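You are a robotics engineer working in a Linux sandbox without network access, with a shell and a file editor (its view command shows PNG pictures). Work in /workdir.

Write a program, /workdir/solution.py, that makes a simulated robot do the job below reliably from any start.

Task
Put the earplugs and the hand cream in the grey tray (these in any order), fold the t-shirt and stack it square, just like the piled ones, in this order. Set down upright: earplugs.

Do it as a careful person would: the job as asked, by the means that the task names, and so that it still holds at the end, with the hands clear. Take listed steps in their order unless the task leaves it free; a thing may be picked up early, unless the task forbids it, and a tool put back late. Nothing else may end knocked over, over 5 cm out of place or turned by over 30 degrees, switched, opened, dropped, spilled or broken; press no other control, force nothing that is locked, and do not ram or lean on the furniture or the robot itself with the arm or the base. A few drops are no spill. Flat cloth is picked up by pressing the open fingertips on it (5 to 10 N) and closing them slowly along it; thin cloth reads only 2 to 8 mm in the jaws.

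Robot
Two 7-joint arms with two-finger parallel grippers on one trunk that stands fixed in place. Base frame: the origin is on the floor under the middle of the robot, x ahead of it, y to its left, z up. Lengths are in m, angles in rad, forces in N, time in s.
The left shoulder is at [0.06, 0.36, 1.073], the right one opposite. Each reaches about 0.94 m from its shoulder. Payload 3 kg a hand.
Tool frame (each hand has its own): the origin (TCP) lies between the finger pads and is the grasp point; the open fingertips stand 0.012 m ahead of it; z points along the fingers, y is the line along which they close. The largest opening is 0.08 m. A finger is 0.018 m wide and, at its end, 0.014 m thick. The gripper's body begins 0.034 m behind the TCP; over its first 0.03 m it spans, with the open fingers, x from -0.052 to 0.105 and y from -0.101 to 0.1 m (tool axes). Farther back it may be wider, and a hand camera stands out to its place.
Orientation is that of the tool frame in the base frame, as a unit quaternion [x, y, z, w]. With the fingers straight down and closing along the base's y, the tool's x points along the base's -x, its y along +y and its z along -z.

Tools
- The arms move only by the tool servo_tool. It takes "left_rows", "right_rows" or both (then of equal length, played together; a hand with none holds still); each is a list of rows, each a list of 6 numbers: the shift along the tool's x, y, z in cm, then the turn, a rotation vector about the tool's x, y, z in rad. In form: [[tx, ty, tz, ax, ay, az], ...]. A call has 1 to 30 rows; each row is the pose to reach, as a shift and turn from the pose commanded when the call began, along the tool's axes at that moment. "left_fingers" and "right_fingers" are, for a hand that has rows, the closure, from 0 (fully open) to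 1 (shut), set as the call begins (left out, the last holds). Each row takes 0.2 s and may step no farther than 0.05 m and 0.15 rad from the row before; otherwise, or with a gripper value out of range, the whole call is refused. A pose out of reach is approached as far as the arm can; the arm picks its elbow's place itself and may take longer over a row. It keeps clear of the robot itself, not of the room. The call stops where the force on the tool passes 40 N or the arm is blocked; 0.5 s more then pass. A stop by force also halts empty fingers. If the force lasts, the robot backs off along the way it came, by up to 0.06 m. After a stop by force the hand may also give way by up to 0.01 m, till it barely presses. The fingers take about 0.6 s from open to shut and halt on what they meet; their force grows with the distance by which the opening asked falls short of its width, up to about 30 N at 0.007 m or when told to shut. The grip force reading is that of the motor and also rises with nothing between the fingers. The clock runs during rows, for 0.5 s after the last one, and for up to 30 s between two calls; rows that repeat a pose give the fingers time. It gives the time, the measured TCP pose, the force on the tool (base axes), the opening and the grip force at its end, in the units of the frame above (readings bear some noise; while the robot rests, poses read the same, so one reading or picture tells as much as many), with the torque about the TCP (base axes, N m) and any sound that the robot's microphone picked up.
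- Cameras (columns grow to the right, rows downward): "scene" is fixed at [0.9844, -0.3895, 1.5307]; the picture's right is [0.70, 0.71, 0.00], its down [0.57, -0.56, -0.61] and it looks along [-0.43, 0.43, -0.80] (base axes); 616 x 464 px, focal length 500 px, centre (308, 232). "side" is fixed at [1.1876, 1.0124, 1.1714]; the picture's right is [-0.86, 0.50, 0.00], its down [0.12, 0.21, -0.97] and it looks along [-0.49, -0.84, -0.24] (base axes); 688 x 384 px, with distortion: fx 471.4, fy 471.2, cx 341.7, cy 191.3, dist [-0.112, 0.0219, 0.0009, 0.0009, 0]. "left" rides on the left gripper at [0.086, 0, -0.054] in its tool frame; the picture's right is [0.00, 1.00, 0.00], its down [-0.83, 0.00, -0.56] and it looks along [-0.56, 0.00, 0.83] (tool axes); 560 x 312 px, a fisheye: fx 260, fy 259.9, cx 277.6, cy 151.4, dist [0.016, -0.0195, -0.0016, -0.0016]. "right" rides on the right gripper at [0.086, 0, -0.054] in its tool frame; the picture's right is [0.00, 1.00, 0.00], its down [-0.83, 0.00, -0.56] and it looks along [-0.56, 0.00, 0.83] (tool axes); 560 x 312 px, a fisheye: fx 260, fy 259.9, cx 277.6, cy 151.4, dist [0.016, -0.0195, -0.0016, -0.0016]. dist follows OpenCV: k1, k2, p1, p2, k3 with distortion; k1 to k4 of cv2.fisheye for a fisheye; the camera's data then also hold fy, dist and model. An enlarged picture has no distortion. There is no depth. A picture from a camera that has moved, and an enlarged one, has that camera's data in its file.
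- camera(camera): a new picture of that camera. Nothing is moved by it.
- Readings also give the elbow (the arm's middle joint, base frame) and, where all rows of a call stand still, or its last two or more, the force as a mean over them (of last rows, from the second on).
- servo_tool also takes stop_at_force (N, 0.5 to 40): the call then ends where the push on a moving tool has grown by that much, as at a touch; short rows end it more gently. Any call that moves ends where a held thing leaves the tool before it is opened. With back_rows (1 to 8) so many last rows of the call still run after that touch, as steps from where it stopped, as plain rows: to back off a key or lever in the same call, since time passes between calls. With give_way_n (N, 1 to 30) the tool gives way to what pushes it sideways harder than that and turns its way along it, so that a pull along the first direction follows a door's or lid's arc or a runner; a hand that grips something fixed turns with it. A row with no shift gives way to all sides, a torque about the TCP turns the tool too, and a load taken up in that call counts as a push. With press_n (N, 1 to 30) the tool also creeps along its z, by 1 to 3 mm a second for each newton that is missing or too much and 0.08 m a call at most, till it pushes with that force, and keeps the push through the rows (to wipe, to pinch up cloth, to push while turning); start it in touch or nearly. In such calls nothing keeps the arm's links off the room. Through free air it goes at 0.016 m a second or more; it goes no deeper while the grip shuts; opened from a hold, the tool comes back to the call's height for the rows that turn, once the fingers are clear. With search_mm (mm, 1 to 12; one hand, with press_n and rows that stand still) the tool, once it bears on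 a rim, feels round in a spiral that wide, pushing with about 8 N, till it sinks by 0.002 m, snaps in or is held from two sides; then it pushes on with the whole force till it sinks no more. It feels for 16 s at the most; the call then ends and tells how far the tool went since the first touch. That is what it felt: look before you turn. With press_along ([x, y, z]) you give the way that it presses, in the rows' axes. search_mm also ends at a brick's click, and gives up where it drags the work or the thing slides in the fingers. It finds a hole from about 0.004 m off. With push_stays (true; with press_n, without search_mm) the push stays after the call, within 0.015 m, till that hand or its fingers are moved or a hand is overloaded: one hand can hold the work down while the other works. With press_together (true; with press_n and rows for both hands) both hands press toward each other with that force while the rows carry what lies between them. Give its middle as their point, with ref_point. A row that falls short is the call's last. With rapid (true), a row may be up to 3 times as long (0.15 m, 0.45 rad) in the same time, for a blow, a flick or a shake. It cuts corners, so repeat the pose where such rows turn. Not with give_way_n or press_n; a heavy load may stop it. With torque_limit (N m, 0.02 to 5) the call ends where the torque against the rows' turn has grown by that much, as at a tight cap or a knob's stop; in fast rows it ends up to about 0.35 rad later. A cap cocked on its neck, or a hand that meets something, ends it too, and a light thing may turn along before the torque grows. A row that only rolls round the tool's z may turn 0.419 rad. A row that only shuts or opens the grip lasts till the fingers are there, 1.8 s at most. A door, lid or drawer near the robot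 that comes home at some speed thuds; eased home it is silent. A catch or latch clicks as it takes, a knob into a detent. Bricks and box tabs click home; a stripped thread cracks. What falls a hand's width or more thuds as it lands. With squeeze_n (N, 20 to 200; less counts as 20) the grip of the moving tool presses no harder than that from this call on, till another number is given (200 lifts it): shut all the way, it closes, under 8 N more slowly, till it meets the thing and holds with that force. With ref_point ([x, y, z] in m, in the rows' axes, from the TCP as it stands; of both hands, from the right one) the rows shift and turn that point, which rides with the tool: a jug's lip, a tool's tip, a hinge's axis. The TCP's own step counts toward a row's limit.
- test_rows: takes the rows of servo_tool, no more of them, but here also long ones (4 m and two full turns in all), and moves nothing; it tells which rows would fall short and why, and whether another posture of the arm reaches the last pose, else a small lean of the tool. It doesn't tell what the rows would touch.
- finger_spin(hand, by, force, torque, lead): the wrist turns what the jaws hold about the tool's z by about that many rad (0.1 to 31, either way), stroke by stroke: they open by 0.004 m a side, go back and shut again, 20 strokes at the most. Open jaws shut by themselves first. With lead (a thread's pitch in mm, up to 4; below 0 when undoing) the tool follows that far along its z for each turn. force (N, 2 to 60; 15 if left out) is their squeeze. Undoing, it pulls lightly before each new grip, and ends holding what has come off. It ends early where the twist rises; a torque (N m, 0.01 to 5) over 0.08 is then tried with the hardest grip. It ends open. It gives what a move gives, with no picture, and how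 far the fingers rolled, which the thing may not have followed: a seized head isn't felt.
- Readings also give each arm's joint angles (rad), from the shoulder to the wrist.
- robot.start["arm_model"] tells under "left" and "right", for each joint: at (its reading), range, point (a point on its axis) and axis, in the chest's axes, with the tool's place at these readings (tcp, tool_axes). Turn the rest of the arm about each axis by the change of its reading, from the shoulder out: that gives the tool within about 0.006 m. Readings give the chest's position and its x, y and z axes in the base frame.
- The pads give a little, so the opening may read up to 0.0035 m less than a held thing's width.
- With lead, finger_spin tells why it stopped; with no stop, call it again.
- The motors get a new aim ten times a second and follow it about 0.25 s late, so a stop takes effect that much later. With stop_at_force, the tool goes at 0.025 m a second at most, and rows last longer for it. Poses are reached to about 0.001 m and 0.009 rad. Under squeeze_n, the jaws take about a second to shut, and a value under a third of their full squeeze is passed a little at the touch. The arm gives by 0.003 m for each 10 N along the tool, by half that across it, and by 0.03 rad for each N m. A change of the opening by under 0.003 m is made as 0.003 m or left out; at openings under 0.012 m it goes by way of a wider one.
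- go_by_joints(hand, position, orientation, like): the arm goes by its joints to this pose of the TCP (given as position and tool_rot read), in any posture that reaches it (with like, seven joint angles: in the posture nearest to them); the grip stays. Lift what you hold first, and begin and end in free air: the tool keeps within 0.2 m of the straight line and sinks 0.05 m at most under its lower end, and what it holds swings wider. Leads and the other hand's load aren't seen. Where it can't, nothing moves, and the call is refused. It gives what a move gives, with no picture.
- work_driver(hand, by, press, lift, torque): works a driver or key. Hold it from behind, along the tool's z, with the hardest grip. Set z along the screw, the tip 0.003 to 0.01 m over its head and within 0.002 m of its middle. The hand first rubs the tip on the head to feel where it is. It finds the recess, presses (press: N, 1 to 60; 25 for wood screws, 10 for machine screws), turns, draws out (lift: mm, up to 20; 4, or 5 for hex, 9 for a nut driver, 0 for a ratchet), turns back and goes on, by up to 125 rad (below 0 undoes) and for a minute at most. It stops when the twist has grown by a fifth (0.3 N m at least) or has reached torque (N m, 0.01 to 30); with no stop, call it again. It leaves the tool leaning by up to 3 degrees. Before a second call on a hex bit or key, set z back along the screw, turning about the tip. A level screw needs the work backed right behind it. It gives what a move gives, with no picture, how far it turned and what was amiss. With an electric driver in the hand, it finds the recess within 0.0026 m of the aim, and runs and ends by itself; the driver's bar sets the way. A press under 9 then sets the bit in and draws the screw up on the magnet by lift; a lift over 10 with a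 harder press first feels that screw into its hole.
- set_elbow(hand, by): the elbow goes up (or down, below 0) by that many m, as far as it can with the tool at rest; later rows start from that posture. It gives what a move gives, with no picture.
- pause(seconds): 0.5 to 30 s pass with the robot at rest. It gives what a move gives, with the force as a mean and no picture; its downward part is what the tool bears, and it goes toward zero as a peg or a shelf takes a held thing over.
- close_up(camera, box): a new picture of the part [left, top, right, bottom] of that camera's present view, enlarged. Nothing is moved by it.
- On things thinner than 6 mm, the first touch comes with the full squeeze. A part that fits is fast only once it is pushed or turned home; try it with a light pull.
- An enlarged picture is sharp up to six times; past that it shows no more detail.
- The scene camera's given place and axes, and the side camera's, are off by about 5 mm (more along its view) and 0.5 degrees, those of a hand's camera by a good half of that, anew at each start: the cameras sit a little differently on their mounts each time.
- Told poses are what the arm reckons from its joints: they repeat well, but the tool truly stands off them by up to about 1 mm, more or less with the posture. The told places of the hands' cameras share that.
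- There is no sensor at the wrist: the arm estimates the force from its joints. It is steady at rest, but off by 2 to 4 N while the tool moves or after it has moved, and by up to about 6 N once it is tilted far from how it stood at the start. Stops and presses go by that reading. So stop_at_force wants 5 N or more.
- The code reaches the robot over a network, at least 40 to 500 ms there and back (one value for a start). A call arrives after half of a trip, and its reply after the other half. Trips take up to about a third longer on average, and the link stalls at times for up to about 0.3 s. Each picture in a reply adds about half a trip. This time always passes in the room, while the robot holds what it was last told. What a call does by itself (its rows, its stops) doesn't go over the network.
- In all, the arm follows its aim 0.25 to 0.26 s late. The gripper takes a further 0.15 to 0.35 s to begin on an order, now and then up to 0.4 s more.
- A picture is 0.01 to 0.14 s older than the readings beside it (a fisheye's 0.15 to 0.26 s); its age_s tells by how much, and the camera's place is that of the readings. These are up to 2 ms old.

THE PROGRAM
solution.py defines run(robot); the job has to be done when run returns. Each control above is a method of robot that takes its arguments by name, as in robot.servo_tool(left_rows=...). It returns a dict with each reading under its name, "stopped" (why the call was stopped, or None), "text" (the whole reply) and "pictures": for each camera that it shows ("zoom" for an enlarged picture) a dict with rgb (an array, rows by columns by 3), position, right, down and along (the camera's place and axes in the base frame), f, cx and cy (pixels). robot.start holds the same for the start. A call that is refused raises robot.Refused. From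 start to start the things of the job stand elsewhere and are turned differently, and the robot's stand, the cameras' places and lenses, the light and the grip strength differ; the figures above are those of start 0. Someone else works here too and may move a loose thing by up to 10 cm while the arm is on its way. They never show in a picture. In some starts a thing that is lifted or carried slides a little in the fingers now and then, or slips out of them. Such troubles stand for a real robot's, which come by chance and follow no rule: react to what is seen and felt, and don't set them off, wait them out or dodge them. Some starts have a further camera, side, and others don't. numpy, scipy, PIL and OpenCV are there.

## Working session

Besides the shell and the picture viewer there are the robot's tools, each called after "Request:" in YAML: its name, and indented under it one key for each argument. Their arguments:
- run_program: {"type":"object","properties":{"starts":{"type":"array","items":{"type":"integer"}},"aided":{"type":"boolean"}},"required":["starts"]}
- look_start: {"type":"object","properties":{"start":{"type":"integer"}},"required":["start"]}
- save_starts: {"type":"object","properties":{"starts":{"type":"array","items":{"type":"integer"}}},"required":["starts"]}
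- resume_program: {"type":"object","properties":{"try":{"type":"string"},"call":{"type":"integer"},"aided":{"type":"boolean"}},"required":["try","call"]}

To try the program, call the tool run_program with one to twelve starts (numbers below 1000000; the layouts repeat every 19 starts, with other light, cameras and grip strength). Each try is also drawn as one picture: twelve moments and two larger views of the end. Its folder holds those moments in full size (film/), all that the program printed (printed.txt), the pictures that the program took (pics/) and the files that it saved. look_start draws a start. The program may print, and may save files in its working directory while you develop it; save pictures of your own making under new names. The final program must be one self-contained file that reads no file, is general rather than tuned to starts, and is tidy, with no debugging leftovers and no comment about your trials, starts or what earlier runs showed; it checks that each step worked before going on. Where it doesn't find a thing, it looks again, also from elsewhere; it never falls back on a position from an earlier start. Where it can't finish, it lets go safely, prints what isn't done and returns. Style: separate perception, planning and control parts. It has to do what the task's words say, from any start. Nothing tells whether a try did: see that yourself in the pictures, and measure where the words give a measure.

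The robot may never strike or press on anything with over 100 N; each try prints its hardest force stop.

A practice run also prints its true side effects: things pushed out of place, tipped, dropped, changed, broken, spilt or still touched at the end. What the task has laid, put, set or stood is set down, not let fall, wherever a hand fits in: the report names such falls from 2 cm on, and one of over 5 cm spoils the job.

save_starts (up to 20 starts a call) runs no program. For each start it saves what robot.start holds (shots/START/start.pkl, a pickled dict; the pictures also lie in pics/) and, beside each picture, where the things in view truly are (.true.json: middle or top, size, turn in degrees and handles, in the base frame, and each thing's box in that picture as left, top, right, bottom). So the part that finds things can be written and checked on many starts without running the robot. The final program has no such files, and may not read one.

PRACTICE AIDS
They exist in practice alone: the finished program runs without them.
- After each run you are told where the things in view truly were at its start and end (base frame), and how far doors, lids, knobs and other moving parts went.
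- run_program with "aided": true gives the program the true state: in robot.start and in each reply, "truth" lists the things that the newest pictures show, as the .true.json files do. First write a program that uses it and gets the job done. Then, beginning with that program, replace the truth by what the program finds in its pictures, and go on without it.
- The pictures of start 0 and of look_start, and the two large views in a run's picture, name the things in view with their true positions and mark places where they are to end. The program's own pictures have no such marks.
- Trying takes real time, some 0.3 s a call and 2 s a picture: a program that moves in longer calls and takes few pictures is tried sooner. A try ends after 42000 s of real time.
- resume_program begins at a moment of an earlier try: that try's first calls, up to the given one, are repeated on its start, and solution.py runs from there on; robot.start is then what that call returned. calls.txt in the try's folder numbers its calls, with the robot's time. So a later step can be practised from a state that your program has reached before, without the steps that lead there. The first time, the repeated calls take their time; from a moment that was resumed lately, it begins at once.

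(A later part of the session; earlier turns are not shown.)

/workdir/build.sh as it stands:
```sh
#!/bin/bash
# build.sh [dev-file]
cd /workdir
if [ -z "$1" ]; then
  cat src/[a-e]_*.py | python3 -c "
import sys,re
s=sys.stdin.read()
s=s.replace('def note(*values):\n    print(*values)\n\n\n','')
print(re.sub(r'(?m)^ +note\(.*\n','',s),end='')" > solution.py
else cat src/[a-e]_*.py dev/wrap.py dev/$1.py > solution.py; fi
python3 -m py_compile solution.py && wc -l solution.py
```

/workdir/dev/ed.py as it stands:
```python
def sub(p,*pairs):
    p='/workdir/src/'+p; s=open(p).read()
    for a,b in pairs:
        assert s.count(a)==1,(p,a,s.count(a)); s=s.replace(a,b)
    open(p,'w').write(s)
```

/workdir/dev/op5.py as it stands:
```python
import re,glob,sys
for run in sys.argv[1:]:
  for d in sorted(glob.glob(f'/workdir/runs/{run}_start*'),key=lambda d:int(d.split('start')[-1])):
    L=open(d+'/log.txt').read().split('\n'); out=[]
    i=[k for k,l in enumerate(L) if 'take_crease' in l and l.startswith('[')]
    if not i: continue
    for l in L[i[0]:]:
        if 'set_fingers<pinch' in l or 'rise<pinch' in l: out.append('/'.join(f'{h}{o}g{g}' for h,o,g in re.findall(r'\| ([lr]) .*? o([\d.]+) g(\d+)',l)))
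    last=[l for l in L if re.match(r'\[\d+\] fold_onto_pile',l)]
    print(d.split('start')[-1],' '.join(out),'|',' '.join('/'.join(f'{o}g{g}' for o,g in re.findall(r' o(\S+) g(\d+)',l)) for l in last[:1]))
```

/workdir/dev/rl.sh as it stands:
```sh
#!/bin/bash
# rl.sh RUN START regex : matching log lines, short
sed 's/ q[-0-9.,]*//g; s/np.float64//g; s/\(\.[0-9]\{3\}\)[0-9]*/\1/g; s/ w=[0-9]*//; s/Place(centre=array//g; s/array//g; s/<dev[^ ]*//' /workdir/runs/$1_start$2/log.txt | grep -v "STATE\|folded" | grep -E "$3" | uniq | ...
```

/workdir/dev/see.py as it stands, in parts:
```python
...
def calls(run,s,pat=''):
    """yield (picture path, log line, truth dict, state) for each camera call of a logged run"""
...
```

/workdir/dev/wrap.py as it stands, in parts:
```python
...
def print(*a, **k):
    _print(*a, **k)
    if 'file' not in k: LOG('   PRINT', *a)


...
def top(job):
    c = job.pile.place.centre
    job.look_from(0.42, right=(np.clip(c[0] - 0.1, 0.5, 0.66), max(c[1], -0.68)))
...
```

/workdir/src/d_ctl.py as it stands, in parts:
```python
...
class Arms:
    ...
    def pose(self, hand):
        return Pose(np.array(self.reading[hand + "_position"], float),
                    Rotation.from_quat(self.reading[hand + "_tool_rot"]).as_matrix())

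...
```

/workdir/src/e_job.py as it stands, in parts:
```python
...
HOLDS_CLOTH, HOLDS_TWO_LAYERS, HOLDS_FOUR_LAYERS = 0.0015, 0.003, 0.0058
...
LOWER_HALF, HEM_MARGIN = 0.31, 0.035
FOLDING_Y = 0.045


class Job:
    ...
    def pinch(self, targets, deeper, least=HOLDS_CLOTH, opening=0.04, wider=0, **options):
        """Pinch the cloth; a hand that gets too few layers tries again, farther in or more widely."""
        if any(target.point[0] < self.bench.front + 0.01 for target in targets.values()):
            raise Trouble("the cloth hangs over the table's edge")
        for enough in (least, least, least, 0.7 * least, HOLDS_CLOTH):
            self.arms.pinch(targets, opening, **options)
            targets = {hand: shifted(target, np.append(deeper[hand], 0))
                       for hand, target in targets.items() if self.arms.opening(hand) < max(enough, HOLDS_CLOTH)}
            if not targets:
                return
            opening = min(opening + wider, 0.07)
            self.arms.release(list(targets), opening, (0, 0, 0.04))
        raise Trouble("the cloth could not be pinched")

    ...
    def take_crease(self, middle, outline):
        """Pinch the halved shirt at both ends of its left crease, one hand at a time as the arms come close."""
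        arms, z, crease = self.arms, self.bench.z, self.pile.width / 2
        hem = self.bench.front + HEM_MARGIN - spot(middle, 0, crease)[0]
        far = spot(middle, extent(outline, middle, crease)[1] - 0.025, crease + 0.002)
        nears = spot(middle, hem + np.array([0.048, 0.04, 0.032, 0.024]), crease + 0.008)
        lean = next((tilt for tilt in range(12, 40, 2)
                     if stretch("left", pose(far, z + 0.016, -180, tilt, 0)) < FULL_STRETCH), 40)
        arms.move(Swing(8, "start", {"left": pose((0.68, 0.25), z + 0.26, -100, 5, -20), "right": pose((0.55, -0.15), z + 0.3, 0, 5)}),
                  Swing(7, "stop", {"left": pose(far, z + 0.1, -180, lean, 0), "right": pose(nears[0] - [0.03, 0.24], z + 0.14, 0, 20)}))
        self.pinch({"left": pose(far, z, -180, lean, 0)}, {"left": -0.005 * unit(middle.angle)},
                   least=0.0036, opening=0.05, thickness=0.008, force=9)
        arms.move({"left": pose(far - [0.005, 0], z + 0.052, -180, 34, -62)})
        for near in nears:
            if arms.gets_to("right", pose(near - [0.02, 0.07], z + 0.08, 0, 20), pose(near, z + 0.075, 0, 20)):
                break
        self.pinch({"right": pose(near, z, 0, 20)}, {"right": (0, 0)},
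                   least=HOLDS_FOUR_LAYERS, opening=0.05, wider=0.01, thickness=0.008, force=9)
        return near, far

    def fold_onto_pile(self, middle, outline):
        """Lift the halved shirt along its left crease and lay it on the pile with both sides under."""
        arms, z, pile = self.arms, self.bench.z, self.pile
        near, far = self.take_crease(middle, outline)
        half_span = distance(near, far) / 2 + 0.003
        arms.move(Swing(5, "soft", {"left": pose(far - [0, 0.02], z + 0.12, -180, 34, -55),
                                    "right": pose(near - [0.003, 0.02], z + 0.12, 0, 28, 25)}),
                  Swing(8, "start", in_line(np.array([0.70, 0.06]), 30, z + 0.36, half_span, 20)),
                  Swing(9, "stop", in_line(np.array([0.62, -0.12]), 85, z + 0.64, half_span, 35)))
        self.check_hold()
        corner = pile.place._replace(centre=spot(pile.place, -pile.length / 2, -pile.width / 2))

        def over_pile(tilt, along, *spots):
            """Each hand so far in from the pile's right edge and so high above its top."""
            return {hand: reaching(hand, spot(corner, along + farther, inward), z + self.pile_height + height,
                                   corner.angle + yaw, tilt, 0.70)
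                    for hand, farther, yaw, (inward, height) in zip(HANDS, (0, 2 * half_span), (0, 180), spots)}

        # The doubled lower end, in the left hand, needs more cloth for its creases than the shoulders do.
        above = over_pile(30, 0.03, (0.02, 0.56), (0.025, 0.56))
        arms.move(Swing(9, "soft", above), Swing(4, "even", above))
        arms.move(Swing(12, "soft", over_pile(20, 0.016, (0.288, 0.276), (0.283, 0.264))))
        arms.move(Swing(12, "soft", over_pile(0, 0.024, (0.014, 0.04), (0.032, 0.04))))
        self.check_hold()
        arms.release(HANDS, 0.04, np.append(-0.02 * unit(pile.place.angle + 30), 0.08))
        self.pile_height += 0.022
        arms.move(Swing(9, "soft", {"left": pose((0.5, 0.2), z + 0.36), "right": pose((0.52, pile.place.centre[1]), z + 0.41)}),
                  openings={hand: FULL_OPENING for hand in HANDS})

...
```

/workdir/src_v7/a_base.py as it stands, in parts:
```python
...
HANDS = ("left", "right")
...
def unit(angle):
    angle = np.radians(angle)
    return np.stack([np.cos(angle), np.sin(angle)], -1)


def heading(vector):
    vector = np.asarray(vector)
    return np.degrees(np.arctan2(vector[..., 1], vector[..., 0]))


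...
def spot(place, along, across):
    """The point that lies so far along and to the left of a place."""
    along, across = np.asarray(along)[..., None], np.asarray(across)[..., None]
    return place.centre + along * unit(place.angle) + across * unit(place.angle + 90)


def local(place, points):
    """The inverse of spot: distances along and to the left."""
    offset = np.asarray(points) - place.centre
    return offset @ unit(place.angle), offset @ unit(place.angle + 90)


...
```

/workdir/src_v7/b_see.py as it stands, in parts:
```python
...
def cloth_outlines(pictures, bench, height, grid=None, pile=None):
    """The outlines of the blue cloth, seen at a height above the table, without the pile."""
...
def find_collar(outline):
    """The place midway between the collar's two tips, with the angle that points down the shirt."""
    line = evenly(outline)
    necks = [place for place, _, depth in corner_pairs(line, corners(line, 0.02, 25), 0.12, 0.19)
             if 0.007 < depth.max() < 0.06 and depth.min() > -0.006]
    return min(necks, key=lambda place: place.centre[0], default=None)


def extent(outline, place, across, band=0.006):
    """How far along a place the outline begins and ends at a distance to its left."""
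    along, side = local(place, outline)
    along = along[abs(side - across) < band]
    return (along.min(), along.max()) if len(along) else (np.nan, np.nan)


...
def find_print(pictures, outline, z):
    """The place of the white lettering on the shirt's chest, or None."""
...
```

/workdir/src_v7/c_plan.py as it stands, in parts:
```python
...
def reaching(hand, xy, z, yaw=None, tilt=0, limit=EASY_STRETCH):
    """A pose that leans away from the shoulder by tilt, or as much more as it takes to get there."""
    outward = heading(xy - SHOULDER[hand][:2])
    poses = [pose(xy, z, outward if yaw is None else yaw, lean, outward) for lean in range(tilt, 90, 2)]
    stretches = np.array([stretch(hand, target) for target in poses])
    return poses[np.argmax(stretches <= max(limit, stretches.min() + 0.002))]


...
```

```bash
cd /workdir && cp -r src src_v8 && python3 - <<'EOF'
exec(open('/workdir/dev/ed.py').read())
sub('e_job.py',
('''        """Pinch the cloth; a hand that gets too few layers tries again, farther in or more widely."""''',
 '''        """Pinch the cloth. A hand with too few layers tries again, deeper or wider; tells how often."""'''),
('''        for enough in (least, least, least, 0.7 * least, HOLDS_CLOTH):''','''        for repeats, enough in enumerate((least, least, least, 0.7 * least, HOLDS_CLOTH)):'''),
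('''            if not targets:
                return
''','''            if not targets:
                return repeats
'''),
('''        """Pinch the halved shirt at both ends of its left crease, one hand at a time as the arms come close."""''',
 '''        """Pinch the halved shirt at both ends of its left crease, one hand at a time as the arms come close.

        Tells the two points and how much more cloth each hand has gathered by repeating its pinch.
        """'''),
('crease + 0.008)','crease + 0.002)'),
('''        self.pinch({"left": pose(far, z, -180, lean, 0)}, {"left": -0.005 * unit(middle.angle)},
                   least=0.0036, opening=0.05, thickness=0.008, force=9)''',
'''        left_repeats = self.pinch({"left": pose(far, z, -180, lean, 0)}, {"left": -0.005 * unit(middle.angle)},
                                  least=0.0036, opening=0.05, thickness=0.008, force=9)'''),
('''        self.pinch({"right": pose(near, z, 0, 20)}, {"right": (0, 0)},
                   least=HOLDS_FOUR_LAYERS, opening=0.05, wider=0.01, thickness=0.008, force=9)
        return near, far
''','''        right_repeats = self.pinch({"right": pose(near, z, 0, 20)}, {"right": (0, 0)},
                                   least=HOLDS_FOUR_LAYERS, opening=0.05, wider=0.01, thickness=0.008, force=9)
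        return near, far, GATHERED_BY_REPEAT * np.array([left_repeats, right_repeats])
'''),
('near, far = self.take_crease(middle, outline)','near, far, gathered = self.take_crease(middle, outline)'),
('''        corner = pile.place._replace(centre=spot(pile.place, -pile.length / 2, -pile.width / 2))

        def over_pile(tilt, along, *spots):
            """Each hand so far in from the pile's right edge and so high above its top."""
            return {hand: reaching(hand, spot(corner, along + farther, inward), z + self.pile_height + height,
                                   corner.angle + yaw, tilt, 0.70)
                    for hand, farther, yaw, (inward, height) in zip(HANDS, (0, 2 * half_span), (0, 180), spots)}
''','''        alongs = 0.022 - pile.length / 2 + np.array([0, 2 * half_span])

        def over_pile(tilt, insets, heights):
            """Each hand so far in from the pile's right edge and so high above its top."""
            points = spot(pile.place, alongs, np.subtract(insets, pile.width / 2))
            return {hand: reaching(hand, point, z + self.pile_height + height, pile.place.angle + yaw, tilt, 0.70)
                    for hand, point, height, yaw in zip(HANDS, points, heights, (0, 180))}
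'''),
('over_pile(30, 0.03, (0.02, 0.56), (0.025, 0.56))','over_pile(30, (0.02, 0.025), (0.56, 0.55) - gathered)'),
('over_pile(20, 0.016, (0.288, 0.276), (0.283, 0.264))','over_pile(20, (0.288, 0.283), (0.28, 0.254) - gathered)'),
('over_pile(0, 0.024, (0.014, 0.04), (0.032, 0.04))','over_pile(0, (0.015, 0.038) + gathered, (0.04, 0.04))'),
('FOLDING_Y = 0.045\n','FOLDING_Y = 0.045\nGATHERED_BY_REPEAT = 0.013\n'))
EOF
./build.sh r_full
```

```text
1462 solution.py
```

Request:
run_program:
  starts: [181,182,183,185,186,187,188,189,190,191,192,197]
  aided: true

```text
start 181: the program ran to its end; ended at 404 s after 185 calls; force stops 0; side effects: none; picture: runs/070_start181/film.png
truly, at the start (base frame, m): earplugs middle [0.613, 0.059, 0.763], turned 1.0 degrees; grey tray top [0.754, 0.183, 0.744], turned -96.0 degrees; hand cream middle [0.765, 0.05, 0.755], turned 58.0 degrees; work t-shirt middle [0.79, -0.291, 0.757], its own corners (two of the hem, then the upper outer ends) [[0.758, -0.438, 0.742], [0.78, -0.432, 0.741], [0.596, -0.231, 0.741], [0.687, -0.324, 0.746]], the middle of its top edge [0.854, -0.038, 0.746], 32% lying open; grey tray middle [0.754, 0.183, 0.752], turned -96.0 degrees
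truly, at the end (base frame, m): earplugs middle [0.796, 0.172, 0.767], turned -5.0 degrees; grey tray top [0.754, 0.178, 0.744], turned -96.0 degrees; hand cream middle [0.734, 0.176, 0.759], turned 51.0 degrees; work t-shirt middle [0.79, -0.708, 0.792], its own corners (two of the hem, then the upper outer ends) [[0.916, -0.749, 0.781], [0.942, -0.764, 0.781], [0.829, -0.651, 0.795], [0.82, -0.765, 0.78]], the middle of its top edge [0.967, -0.723, 0.781], 27% lying open; grey tray middle [0.754, 0.178, 0.752], turned -96.0 degrees; folded work t-shirt middle [0.806, -0.707, 0.769], turned -96.0 degrees; folded work t-shirt middle [0.811, -0.721, 0.749], turned -99.0 degrees

start 182: the program ran to its end; ended at 428 s after 182 calls; force stops 0; side effects: none; picture: runs/070_start182/film.png
truly, at the start (base frame, m): earplugs middle [0.61, 0.093, 0.763], turned 175.0 degrees; grey tray top [0.767, 0.256, 0.744], turned -93.0 degrees; hand cream middle [0.782, 0.098, 0.755], turned -66.0 degrees; work t-shirt middle [0.79, -0.241, 0.757], its own corners (two of the hem, then the upper outer ends) [[0.758, -0.388, 0.742], [0.78, -0.382, 0.741], [0.596, -0.181, 0.741], [0.687, -0.274, 0.746]], the middle of its top edge [0.854, 0.012, 0.746], 32% lying open; grey tray middle [0.767, 0.256, 0.752], turned -93.0 degrees
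truly, at the end (base frame, m): earplugs middle [0.81, 0.254, 0.767], turned 171.0 degrees; grey tray top [0.768, 0.256, 0.744], turned -93.0 degrees; hand cream middle [0.749, 0.257, 0.759], turned -68.0 degrees; work t-shirt middle [0.814, -0.65, 0.791], its own corners (two of the hem, then the upper outer ends) [[0.966, -0.67, 0.781], [0.959, -0.689, 0.781], [0.855, -0.59, 0.788], [0.863, -0.727, 0.78]], the middle of its top edge [0.988, -0.667, 0.781], 27% lying open; grey tray middle [0.768, 0.256, 0.752], turned -93.0 degrees; folded work t-shirt middle [0.829, -0.651, 0.769], turned -95.0 degrees; folded work t-shirt middle [0.834, -0.664, 0.749], turned -98.0 degrees

start 183: the program ran to its end; ended at 395 s after 194 calls; force stops 0; side effects: none; picture: runs/070_start183/film.png
truly, at the start (base frame, m): earplugs middle [0.597, 0.07, 0.763], turned -34.0 degrees; grey tray top [0.658, 0.227, 0.744], turned -78.0 degrees; hand cream middle [0.678, 0.067, 0.755], turned 160.0 degrees; work t-shirt middle [0.79, -0.241, 0.757], its own corners (two of the hem, then the upper outer ends) [[0.758, -0.388, 0.742], [0.78, -0.382, 0.741], [0.596, -0.181, 0.741], [0.687, -0.274, 0.746]], the middle of its top edge [0.854, 0.012, 0.746], 32% lying open; grey tray middle [0.658, 0.227, 0.752], turned -78.0 degrees
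truly, at the end (base frame, m): earplugs middle [0.693, 0.232, 0.767], turned -37.0 degrees; grey tray top [0.654, 0.224, 0.744], turned -78.0 degrees; hand cream middle [0.633, 0.219, 0.759], turned 127.0 degrees; work t-shirt middle [0.816, -0.65, 0.791], its own corners (two of the hem, then the upper outer ends) [[0.954, -0.654, 0.781], [0.965, -0.704, 0.781], [0.851, -0.588, 0.789], [0.851, -0.707, 0.786]], the middle of its top edge [0.992, -0.649, 0.781], 27% lying open; grey tray middle [0.654, 0.224, 0.752], turned -78.0 degrees; folded work t-shirt middle [0.843, -0.646, 0.769], turned -90.0 degrees

start 185: the program ran to its end; ended at 423 s after 191 calls; force stops 0; side effects: none; picture: runs/070_start185/film.png
truly, at the start (base frame, m): earplugs middle [0.6, 0.01, 0.763], turned 109.0 degrees; grey tray top [0.784, 0.215, 0.744], turned -112.0 degrees; hand cream middle [0.687, 0.074, 0.755], turned -47.0 degrees; work t-shirt middle [0.79, -0.291, 0.757], its own corners (two of the hem, then the upper outer ends) [[0.758, -0.438, 0.742], [0.78, -0.432, 0.741], [0.596, -0.231, 0.741], [0.687, -0.324, 0.746]], the middle of its top edge [0.854, -0.038, 0.746], 32% lying open; grey tray middle [0.784, 0.215, 0.752], turned -112.0 degrees
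truly, at the end (base frame, m): earplugs middle [0.818, 0.191, 0.767], turned 102.0 degrees; grey tray top [0.78, 0.208, 0.744], turned -112.0 degrees; hand cream middle [0.761, 0.208, 0.759], turned -55.0 degrees; work t-shirt middle [0.79, -0.74, 0.791], its own corners (two of the hem, then the upper outer ends) [[0.932, -0.707, 0.781], [0.937, -0.749, 0.781], [0.844, -0.702, 0.791], [0.821, -0.796, 0.787]], the middle of its top edge [0.97, -0.726, 0.781], 28% lying open; grey tray middle [0.78, 0.208, 0.752], turned -112.0 degrees; folded work t-shirt middle [0.815, -0.736, 0.769], turned -87.0 degrees; folded work t-shirt middle [0.821, -0.741, 0.749], turned -90.0 degrees

start 186: the program ran to its end; ended at 473 s after 227 calls; force stops 0; side effects: none; picture: runs/070_start186/film.png
truly, at the start (base frame, m): earplugs middle [0.6, 0.183, 0.763], turned -35.0 degrees; grey tray top [0.792, 0.315, 0.744], turned -79.0 degrees; hand cream middle [0.726, 0.167, 0.755], turned 162.0 degrees; work t-shirt middle [0.79, -0.191, 0.757], its own corners (two of the hem, then the upper outer ends) [[0.758, -0.338, 0.742], [0.78, -0.332, 0.741], [0.596, -0.131, 0.741], [0.687, -0.224, 0.746]], the middle of its top edge [0.854, 0.062, 0.746], 32% lying open; grey tray middle [0.792, 0.315, 0.752], turned -79.0 degrees
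truly, at the end (base frame, m): earplugs middle [0.827, 0.317, 0.767], turned -39.0 degrees; grey tray top [0.789, 0.311, 0.744], turned -79.0 degrees; hand cream middle [0.772, 0.306, 0.759], turned -172.0 degrees; work t-shirt middle [0.763, -0.613, 0.791], its own corners (two of the hem, then the upper outer ends) [[0.904, -0.571, 0.781], [0.918, -0.61, 0.781], [0.8, -0.544, 0.789], [0.798, -0.668, 0.78]], the middle of its top edge [0.94, -0.59, 0.781], 27% lying open; grey tray middle [0.789, 0.311, 0.752], turned -79.0 degrees; folded work t-shirt middle [0.783, -0.603, 0.769], turned -84.0 degrees; folded work t-shirt middle [0.788, -0.604, 0.749], turned -87.0 degrees
An attempt to move the hand cream failed: a move was stopped: stopped in row 7 (left hand): the held thing left the tool; the commanded pose is now the measured one.

start 187: the program ran to its end; ended at 452 s after 194 calls; force stops 0; side effects: none; picture: runs/070_start187/film.png
truly, at the start (base frame, m): earplugs middle [0.603, 0.159, 0.763], turned -19.0 degrees; grey tray top [0.76, 0.27, 0.744], turned -86.0 degrees; hand cream middle [0.683, 0.085, 0.755], turned 10.0 degrees; work t-shirt middle [0.79, -0.241, 0.757], its own corners (two of the hem, then the upper outer ends) [[0.758, -0.388, 0.742], [0.78, -0.382, 0.741], [0.596, -0.181, 0.741], [0.687, -0.274, 0.746]], the middle of its top edge [0.854, 0.012, 0.746], 32% lying open; grey tray middle [0.76, 0.27, 0.752], turned -86.0 degrees
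truly, at the end (base frame, m): earplugs middle [0.797, 0.261, 0.767], turned -17.0 degrees; grey tray top [0.758, 0.262, 0.744], turned -86.0 degrees; hand cream middle [0.739, 0.256, 0.759], turned 15.0 degrees; work t-shirt middle [0.794, -0.663, 0.791], its own corners (two of the hem, then the upper outer ends) [[0.93, -0.688, 0.781], [0.944, -0.727, 0.781], [0.851, -0.608, 0.789], [0.818, -0.723, 0.78]], the middle of its top edge [0.971, -0.692, 0.781], 27% lying open; grey tray middle [0.758, 0.262, 0.752], turned -86.0 degrees; folded work t-shirt middle [0.815, -0.665, 0.769], turned -98.0 degrees; folded work t-shirt middle [0.819, -0.675, 0.749], turned -101.0 degrees

start 188: the program ran to its end; ended at 399 s after 199 calls; force stops 0; side effects: none; picture: runs/070_start188/film.png
truly, at the start (base frame, m): earplugs middle [0.635, 0.217, 0.763], turned -117.0 degrees; grey tray top [0.752, 0.375, 0.744], turned -68.0 degrees; hand cream middle [0.735, 0.216, 0.755], turned 11.0 degrees; work t-shirt middle [0.79, -0.141, 0.757], its own corners (two of the hem, then the upper outer ends) [[0.758, -0.288, 0.742], [0.78, -0.282, 0.741], [0.596, -0.081, 0.741], [0.687, -0.174, 0.746]], the middle of its top edge [0.854, 0.112, 0.746], 32% lying open; grey tray middle [0.752, 0.375, 0.752], turned -68.0 degrees
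truly, at the end (base frame, m): earplugs middle [0.793, 0.385, 0.767], turned -112.0 degrees; grey tray top [0.754, 0.372, 0.744], turned -68.0 degrees; hand cream middle [0.735, 0.362, 0.759], turned 2.0 degrees; work t-shirt middle [0.763, -0.561, 0.791], its own corners (two of the hem, then the upper outer ends) [[0.874, -0.557, 0.781], [0.921, -0.624, 0.781], [0.818, -0.502, 0.789], [0.78, -0.606, 0.784]], the middle of its top edge [0.947, -0.572, 0.781], 28% lying open; grey tray middle [0.754, 0.372, 0.752], turned -68.0 degrees; folded work t-shirt middle [0.79, -0.562, 0.769], turned -94.0 degrees; folded work t-shirt middle [0.795, -0.575, 0.749], turned -97.0 degrees

start 189: the program ran to its end; ended at 461 s after 188 calls; force stops 0; side effects: none; picture: runs/070_start189/film.png
truly, at the start (base frame, m): earplugs middle [0.61, 0.075, 0.763], turned -83.0 degrees; grey tray top [0.771, 0.18, 0.744], turned -99.0 degrees; hand cream middle [0.618, -0.027, 0.755], turned 0.0 degrees; work t-shirt middle [0.79, -0.291, 0.757], its own corners (two of the hem, then the upper outer ends) [[0.758, -0.438, 0.742], [0.78, -0.432, 0.741], [0.596, -0.231, 0.741], [0.687, -0.324, 0.746]], the middle of its top edge [0.854, -0.038, 0.746], 32% lying open; grey tray middle [0.771, 0.18, 0.752], turned -99.0 degrees
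truly, at the end (base frame, m): earplugs middle [0.806, 0.163, 0.767], turned -76.0 degrees; grey tray top [0.767, 0.173, 0.744], turned -99.0 degrees; hand cream middle [0.746, 0.173, 0.759], turned 6.0 degrees; work t-shirt middle [0.752, -0.719, 0.791], its own corners (two of the hem, then the upper outer ends) [[0.91, -0.7, 0.781], [0.9, -0.751, 0.781], [0.792, -0.655, 0.788], [0.785, -0.781, 0.78]], the middle of its top edge [0.925, -0.721, 0.781], 26% lying open; grey tray middle [0.767, 0.173, 0.752], turned -99.0 degrees; folded work t-shirt middle [0.772, -0.715, 0.769], turned -93.0 degrees; folded work t-shirt middle [0.779, -0.727, 0.749], turned -96.0 degrees

start 190: the program ran to its end; ended at 411 s after 193 calls; force stops 0; side effects: none; picture: runs/070_start190/film.png
truly, at the start (base frame, m): earplugs middle [0.654, -0.022, 0.763], turned -98.0 degrees; grey tray top [0.703, 0.239, 0.744], turned -80.0 degrees; hand cream middle [0.748, 0.084, 0.755], turned -23.0 degrees; work t-shirt middle [0.79, -0.241, 0.757], its own corners (two of the hem, then the upper outer ends) [[0.758, -0.388, 0.742], [0.78, -0.382, 0.741], [0.596, -0.181, 0.741], [0.687, -0.274, 0.746]], the middle of its top edge [0.854, 0.012, 0.746], 32% lying open; grey tray middle [0.703, 0.239, 0.752], turned -80.0 degrees
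truly, at the end (base frame, m): earplugs middle [0.741, 0.246, 0.767], turned -43.0 degrees; grey tray top [0.702, 0.237, 0.744], turned -80.0 degrees; hand cream middle [0.679, 0.233, 0.759], turned -27.0 degrees; work t-shirt middle [0.743, -0.662, 0.792], its own corners (two of the hem, then the upper outer ends) [[0.89, -0.641, 0.781], [0.891, -0.665, 0.785], [0.755, -0.606, 0.789], [0.786, -0.704, 0.783]], the middle of its top edge [0.912, -0.641, 0.781], 27% lying open; grey tray middle [0.702, 0.237, 0.752], turned -80.0 degrees; folded work t-shirt middle [0.777, -0.652, 0.769], turned -85.0 degrees; folded work t-shirt middle [0.783, -0.655, 0.749], turned -89.0 degrees

start 191: the program ran to its end; ended at 371 s after 182 calls; force stops 0; side effects: none; picture: runs/070_start191/film.png
truly, at the start (base frame, m): earplugs middle [0.695, 0.133, 0.763], turned 73.0 degrees; grey tray top [0.749, 0.291, 0.744], turned -111.0 degrees; hand cream middle [0.826, 0.143, 0.755], turned -92.0 degrees; work t-shirt middle [0.79, -0.191, 0.757], its own corners (two of the hem, then the upper outer ends) [[0.758, -0.338, 0.742], [0.78, -0.332, 0.741], [0.596, -0.131, 0.741], [0.687, -0.224, 0.746]], the middle of its top edge [0.854, 0.062, 0.746], 32% lying open; grey tray middle [0.749, 0.291, 0.752], turned -111.0 degrees
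truly, at the end (base frame, m): earplugs middle [0.783, 0.271, 0.767], turned 66.0 degrees; grey tray top [0.745, 0.287, 0.744], turned -111.0 degrees; hand cream middle [0.727, 0.293, 0.759], turned -128.0 degrees; work t-shirt middle [0.83, -0.581, 0.791], its own corners (two of the hem, then the upper outer ends) [[0.982, -0.578, 0.781], [0.977, -0.603, 0.781], [0.863, -0.516, 0.79], [0.867, -0.637, 0.783]], the middle of its top edge [1.002, -0.576, 0.781], 27% lying open; grey tray middle [0.745, 0.287, 0.752], turned -111.0 degrees; folded work t-shirt middle [0.851, -0.582, 0.769], turned -89.0 degrees

start 192: the program ran to its end; ended at 430 s after 213 calls; force stops 0; side effects: none; picture: runs/070_start192/film.png
truly, at the start (base frame, m): earplugs middle [0.732, 0.127, 0.763], turned -65.0 degrees; grey tray top [0.722, 0.231, 0.744], turned -95.0 degrees; hand cream middle [0.617, -0.008, 0.755], turned -104.0 degrees; work t-shirt middle [0.79, -0.241, 0.757], its own corners (two of the hem, then the upper outer ends) [[0.758, -0.388, 0.742], [0.78, -0.382, 0.741], [0.596, -0.181, 0.741], [0.687, -0.274, 0.746]], the middle of its top edge [0.854, 0.012, 0.746], 32% lying open; grey tray middle [0.722, 0.231, 0.752], turned -95.0 degrees
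truly, at the end (base frame, m): earplugs middle [0.754, 0.22, 0.767], turned -65.0 degrees; grey tray top [0.717, 0.231, 0.744], turned -95.0 degrees; hand cream middle [0.7, 0.237, 0.759], turned -125.0 degrees; work t-shirt middle [0.776, -0.645, 0.792], its own corners (two of the hem, then the upper outer ends) [[0.88, -0.669, 0.78], [0.934, -0.7, 0.781], [0.825, -0.586, 0.797], [0.809, -0.682, 0.783]], the middle of its top edge [0.956, -0.639, 0.781], 28% lying open; grey tray middle [0.717, 0.231, 0.752], turned -95.0 degrees; folded work t-shirt middle [0.798, -0.644, 0.769], turned -89.0 degrees; folded work t-shirt middle [0.805, -0.652, 0.749], turned -92.0 degrees
An attempt to move the earplugs failed: the fingers met something.

start 197: the program ran to its end; ended at 451 s after 181 calls; force stops 0; side effects: none; picture: runs/070_start197/film.png
truly, at the start (base frame, m): earplugs middle [0.607, 0.073, 0.763], turned 159.0 degrees; grey tray top [0.708, 0.238, 0.744], turned -92.0 degrees; hand cream middle [0.619, -0.01, 0.755], turned -116.0 degrees; work t-shirt middle [0.79, -0.241, 0.757], its own corners (two of the hem, then the upper outer ends) [[0.758, -0.388, 0.742], [0.78, -0.382, 0.741], [0.596, -0.181, 0.741], [0.687, -0.274, 0.746]], the middle of its top edge [0.854, 0.012, 0.746], 32% lying open; grey tray middle [0.708, 0.238, 0.752], turned -92.0 degrees
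truly, at the end (base frame, m): earplugs middle [0.748, 0.227, 0.767], turned 155.0 degrees; grey tray top [0.706, 0.233, 0.744], turned -92.0 degrees; hand cream middle [0.687, 0.231, 0.759], turned -134.0 degrees; work t-shirt middle [0.777, -0.646, 0.792], its own corners (two of the hem, then the upper outer ends) [[0.933, -0.632, 0.781], [0.922, -0.656, 0.78], [0.794, -0.579, 0.789], [0.818, -0.704, 0.78]], the middle of its top edge [0.952, -0.637, 0.791], 26% lying open; grey tray middle [0.706, 0.233, 0.752], turned -92.0 degrees; folded work t-shirt middle [0.801, -0.642, 0.769], turned -86.0 degrees; folded work t-shirt middle [0.807, -0.647, 0.749], turned -89.0 degrees
```

```bash
cd /workdir; python3 dev/cor.py 070 | cut -c1-125; python3 dev/op5.py 070; python3 dev/sz.py 070 | tail -2; python3 dev/pv.py 070 181,182,183,185,186,187,188,189,190,191,192,197 "lies_square,0.80" 0
```

```text
181 LT  14.1, 14.0 RT  15.4,-13.2 LB -16.0, 10.7 RB -17.3,-13.3 neck 16.2,+0.1 h 4.2 | hem 0.572 w 48 p-n 19.3 | 
182 LT  15.6, 13.1 RT  14.4,-13.6 LB -17.5, 11.9 RB -18.0,-12.4 neck 16.0,-0.2 h 3.7 | hem 0.597 w 48 p-n 19.4 | 
183 LT  14.3, 13.3 RT  12.7,-13.6 LB -16.7, 10.6 RB -18.8,-13.6 neck 14.9,-0.3 h 4.3 | hem 0.563 w 48 p-n 19.3 | 
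185 LT  14.0, 13.5 RT  14.1,-14.1 LB -19.3, 11.9 RB -18.0,-12.7 neck 15.5,+0.2 h 3.6 | hem 0.61,0.592 w 49 p-n 18.6 | 
186 LT  13.8, 13.3 RT  15.3,-13.7 LB -15.9, 12.0 RB -17.4,-14.4 neck 15.7,-0.3 h 4.4 | hem 0.59 w 48 p-n 19.4 | 
187 LT  14.0, 13.8 RT  13.9,-14.3 LB -17.0, 11.5 RB -18.0,-12.5 neck 15.8,-0.5 h 4.1 | hem 0.599 w 48 p-n 18.7 | 
188 LT  12.8, 14.4 RT  15.1,-13.5 LB -18.1, 12.2 RB -17.1,-13.8 neck 15.7,+0.1 h 4.6 | hem 0.627,0.594 w 45 p-n 18.5 | 
189 LT  13.9, 13.6 RT  14.6,-13.4 LB -17.0, 10.6 RB -17.5,-13.6 neck 15.3,+0.2 h 4.1 | hem 0.565 w 46 p-n 19.0 | 
190 LT  11.8, 14.0 RT  12.6,-13.4 LB -17.4, 11.0 RB -18.4,-14.1 neck 13.5,-0.1 h 4.6 | hem 0.5,0.5,0.595 w 46 p-n 18.3 | 
191 LT  13.9, 14.4 RT  14.1,-12.7 LB -17.5, 11.7 RB -16.9,-13.2 neck 15.1,+0.3 h 3.9 | hem 0.582 w 48 p-n 19.0 | 
192 LT  15.1, 12.0 RT  14.5,-13.2 LB -17.4, 11.6 RB -17.7,-13.3 neck 15.8,+0.2 h 4.2 | hem 0.637,0.611,0.588 w 46 p-n 18.6 | 
197 LT  14.0, 13.2 RT  14.3,-12.1 LB -14.7, 11.9 RB -18.3,-13.7 neck 15.1,-0.6 h 5.0 | hem 0.584 w 48 p-n 19.0 | 
av LT  13.9, 13.6 RT  14.2,-13.4 LB -17.0, 11.5 RB -17.8,-13.4 neck 15.4,-0.1 h 4.2
sd LT   0.9,  0.6 RT   0.8,  0.5 LB   1.1,  0.6 RB   0.5,  0.6 neck  0.7,+0.3 h 0.4
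181 l4.0g36 r6.8g15 | 3.6g36/6.5g15
182 l6.9g8 r7.9g10 | 5.0g3/6.7g7
183 l7.0g10 r7.4g16 | 5.1g21/6.7g14
185 l7.3g8 r6.6g7 | 6.3g7/4.6g22
186 l6.4g19 r6.4g17 | 4.9g41/6.1g15
187 l4.8g8 r6.7g14 | 4.2g6/6.4g13
188 l4.1g41 r6.5g24 | 3.8g41/6.2g22
189 l5.8g22 r7.0g16 | 5.1g21/6.5g15
190 l6.7g9 r6.7g8 | 4.4g24/4.6g24
191 l6.1g6 r7.6g11 | 5.0g2/6.8g10
192 l5.8g28 r6.5g20 | 4.0g41/6.1g18
197 l6.8g12 r4.8g33 r6.1g24 | 6.0g10/5.9g23
av half: print-tips 20.8 20.7 fold-print 15.5 15.5 tipx 52.6 | final top 17.0 bottom -17.9 -18.2 LEN 35.3  left 13.5 right -15.2 WID 28.8
sd half: print-tips 0.6 0.5 fold-print 0.8 0.3 tipx 0.5 | final top 0.6 bottom 0.5 0.4 LEN 0.5  left 0.4 right 0.2 WID 0.3
```

View /workdir/v/o.png

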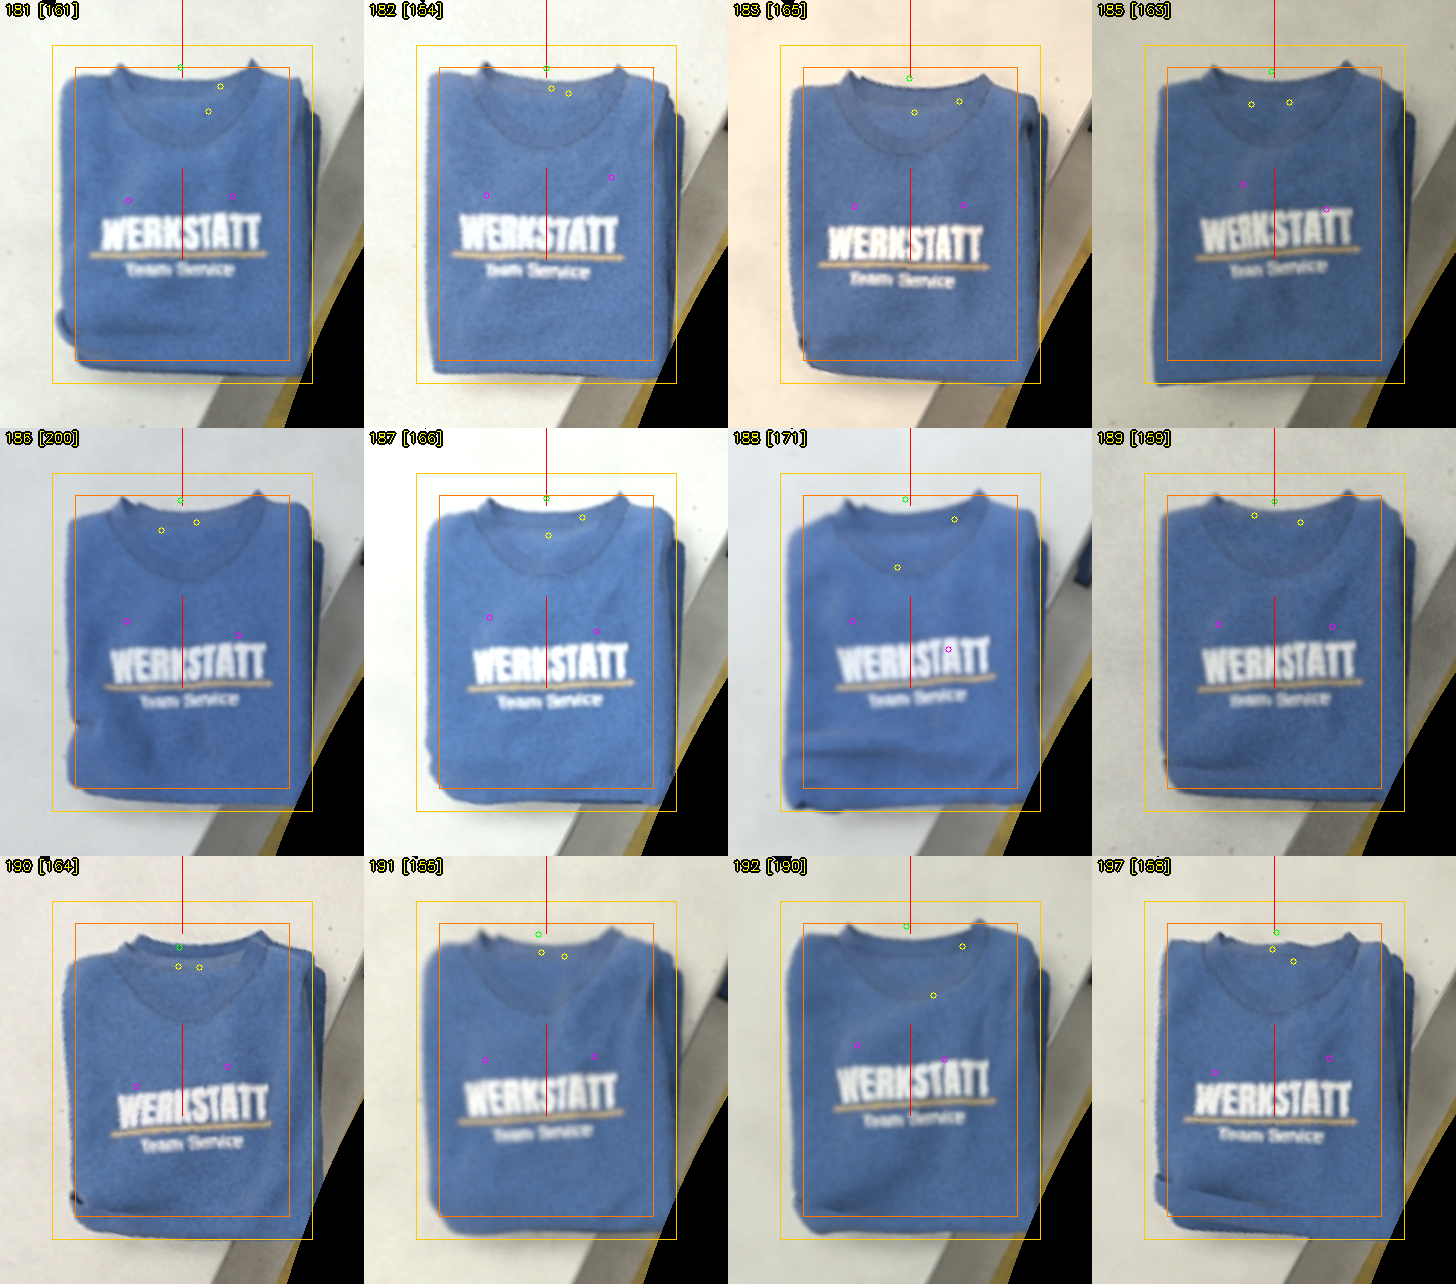

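```bash
cd /workdir && cat > dev/len.py <<'EOF'
exec(open('/workdir/dev/see.py').read())
import subprocess
R=[]
for run,off in (('057',0.021),('069',0.024),('070',0.022)):
    cor={l.split()[0]:[float(x) for x in re.findall(r'[-+]?\d+\.\d',l.split('|')[0])] for l in subprocess.getoutput(f'python3 /workdir/dev/cor.py {run}').split('\n') if l[0].isdigit()}
    for s,c in cor.items():
        got=list(calls(run,s,'see_half')); ps=[g[0] for g in got[-2:]]; st=got[0][4]
        o=cloth_outlines(ps,st['bench'],0.004,pile=st['pile'])[0]; logo=find_print(ps,o,0.75); col=find_collar(o)
        mid=logo._replace(angle=heading(logo.centre-col.centre)) if col and abs(local(logo,col.centre)[1])<0.025 else logo
        a,b=local(mid,o); L=np.ptp(a[abs(b)<0.135]); L2=extent(o,mid,0.135)[1]-a.min()
        pl=[eval(l.split(' ',3)[3])['pile'] for l in open(f'/workdir/runs/{run}_start{s}/log.txt') if l.startswith('STATE fetch_pile')][0]
        R.append([int(s),100*L,100*L2,100*pl.length,c[8]-100*(off-0.022),(c[4]+c[6])/2-100*(off-0.022),c[6]-100*(off-0.022),col is not None])
R=np.array(R); print(R[np.argsort(R[:,1])].round(1)); print(R.mean(0),R.std(0)); print(np.corrcoef(R[:,1:7].T).round(2))
EOF
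python3 dev/len.py; dev/rl.sh 070 190 "# hem|# half"; dev/rl.sh 070 192 "met some" | head -2; grep -B8 "met some" runs/070_start192/log.txt | cut -c1-170 | grep -v folded
```

```text
[[190.   35.5  35.4  33.1  13.5 -17.9 -18.4   1. ]
 [173.   35.5  35.5  33.2  15.8 -15.7 -16.3   1. ]
 [170.   36.   35.6  33.   14.5 -17.2 -17.7   1. ]
 [163.   36.1  36.1  32.8  16.5 -17.5 -18.1   1. ]
 [197.   36.4  36.3  33.   15.1 -16.5 -18.3   1. ]
 [172.   36.4  36.   32.6  14.8 -17.6 -17.    1. ]
 [189.   36.4  36.   33.1  15.3 -17.2 -17.5   1. ]
 [164.   36.5  35.7  33.   14.6 -16.4 -17.7   1. ]
 [184.   36.7  36.3  32.8  15.8 -18.  -17.4   1. ]
 [191.   36.7  35.8  32.6  15.1 -17.2 -16.9   1. ]
 [174.   36.7  36.4  33.   16.  -16.8 -17.2   1. ]
 [176.   36.8  36.3  33.1  15.5 -17.2 -17.1   1. ]
 [166.   36.9  36.1  33.   15.4 -16.6 -17.8   1. ]
 [162.   36.9  36.3  32.9  15.8 -17.2 -18.1   1. ]
 [175.   37.   36.5  32.9  15.7 -17.6 -18.1   1. ]
 [167.   37.   36.2  32.9  16.  -17.3 -18.2   1. ]
 [182.   37.   36.2  32.9  16.  -17.8 -18.    1. ]
 [168.   37.   35.9  33.   15.3 -17.2 -17.9   1. ]
 [179.   37.   35.5  33.2  15.  -17.7 -17.3   1. ]
 [177.   37.1  36.6  33.   15.7 -17.2 -17.5   1. ]
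 [180.   37.1  36.   33.3  14.8 -18.  -18.4   1. ]
 [169.   37.1  36.7  33.1  15.9 -16.8 -17.8   1. ]
 [185.   37.2  36.5  33.1  15.5 -18.6 -18.    1. ]
 [188.   37.2  36.1  32.8  15.7 -17.6 -17.1   1. ]
 [192.   37.2  36.6  32.9  15.8 -17.5 -17.7   1. ]
 [171.   37.2  36.2  33.1  16.1 -15.2 -17.7   1. ]
 [186.   37.3  37.1  33.1  15.7 -16.6 -17.4   1. ]
 [183.   37.3  35.9  32.9  14.9 -17.8 -18.8   1. ]
 [181.   37.4  36.7  33.   16.2 -16.6 -17.3   1. ]
 [187.   37.7  36.3  32.9  15.8 -17.5 -18.    1. ]
 [178.   37.9  36.3  33.3  16.3 -16.  -16.8   1. ]]
[178.032  36.842  36.168  32.995  15.487 -17.156 -17.661   1.   ] [9.338 0.535 0.38  0.157 0.617 0.71  0.539 0.   ]
[[ 1.    0.6   0.11  0.5  -0.   -0.07]
 [ 0.6   1.   -0.02  0.63  0.05 -0.03]
 [ 0.11 -0.02  1.   -0.02  0.31  0.03]
 [ 0.5   0.63 -0.02  1.    0.3   0.26]
 [-0.    0.05  0.31  0.3   1.    0.43]
 [-0.07 -0.03  0.03  0.26  0.43  1.  ]]
   # hem edge ([ 0.647, -0.048]), angle=(4.621)) 0.457
   # hem 0.5 None inset 0.082 height 0.397
   # hem 0.5 None inset 0.082 height 0.405
   # hem 0.595 ([0.595, 0.045]), angle=(-0.458)) inset 0.082 height 0.413
   # half ([0.536, 0.042]), angle=(0.663)) ([0.738, 0.045]), angle=0.0) 0.822 [((-0.171), (0.150)), ((-0.175), (0.150))]
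   PRINT An attempt to move the earplugs failed: the fingers met something.
   # jar earplugs [ 0.     0.733  0.125 27.   ] 0.8743
[33] pick<put_in_tray<fill_tray 2 t=46.5 w=46267 | l 0.733,0.125,0.832 F0,0,-1 o79.6 g0 q0.1,0.8,0.3,1.5,-0.3,0.9,-0.8
[34] pick<put_in_tray<fill_tray left t=None w=46267
      T hem 0.758,-0.388,0.742 0.780,-0.382,0.741 cuff 0.596,-0.181,0.741 0.687,-0.274,0.746 neck 0.854,0.012,0.746 top 0.814 C 0.930,-0.440 0.865,0.031 0.688,-0.045 0.74
   # jar earplugs [ 0.     0.726  0.122 36.   ] 0.8934
[35] pick<put_in_tray<fill_tray 1 t=47.4 w=46268 | l 0.725,0.123,0.812 F-1,-1,2 o79.6 g0 q0.1,0.8,0.3,1.5,-0.3,0.8,-0.8
[36] lower<pick<put_in_tray 8 t=49.0 w=46269 | l 0.726,0.122,0.799 F-1,-0,1 o79.6 g0 q0.1,0.9,0.3,1.5,-0.3,0.8,-0.8 STOP stopped in row 5 (left hand): the force on the to
[37] lower<pick<put_in_tray 5 t=50.1 w=46270 | l 0.726,0.122,0.799 F-0,2,-0 o79.6 g0 q0.1,0.9,0.3,1.5,-0.3,0.8,-0.8 STOP stopped in row 3 (left hand): the force on the to
   PRINT An attempt to move the earplugs failed: the fingers met something.
```

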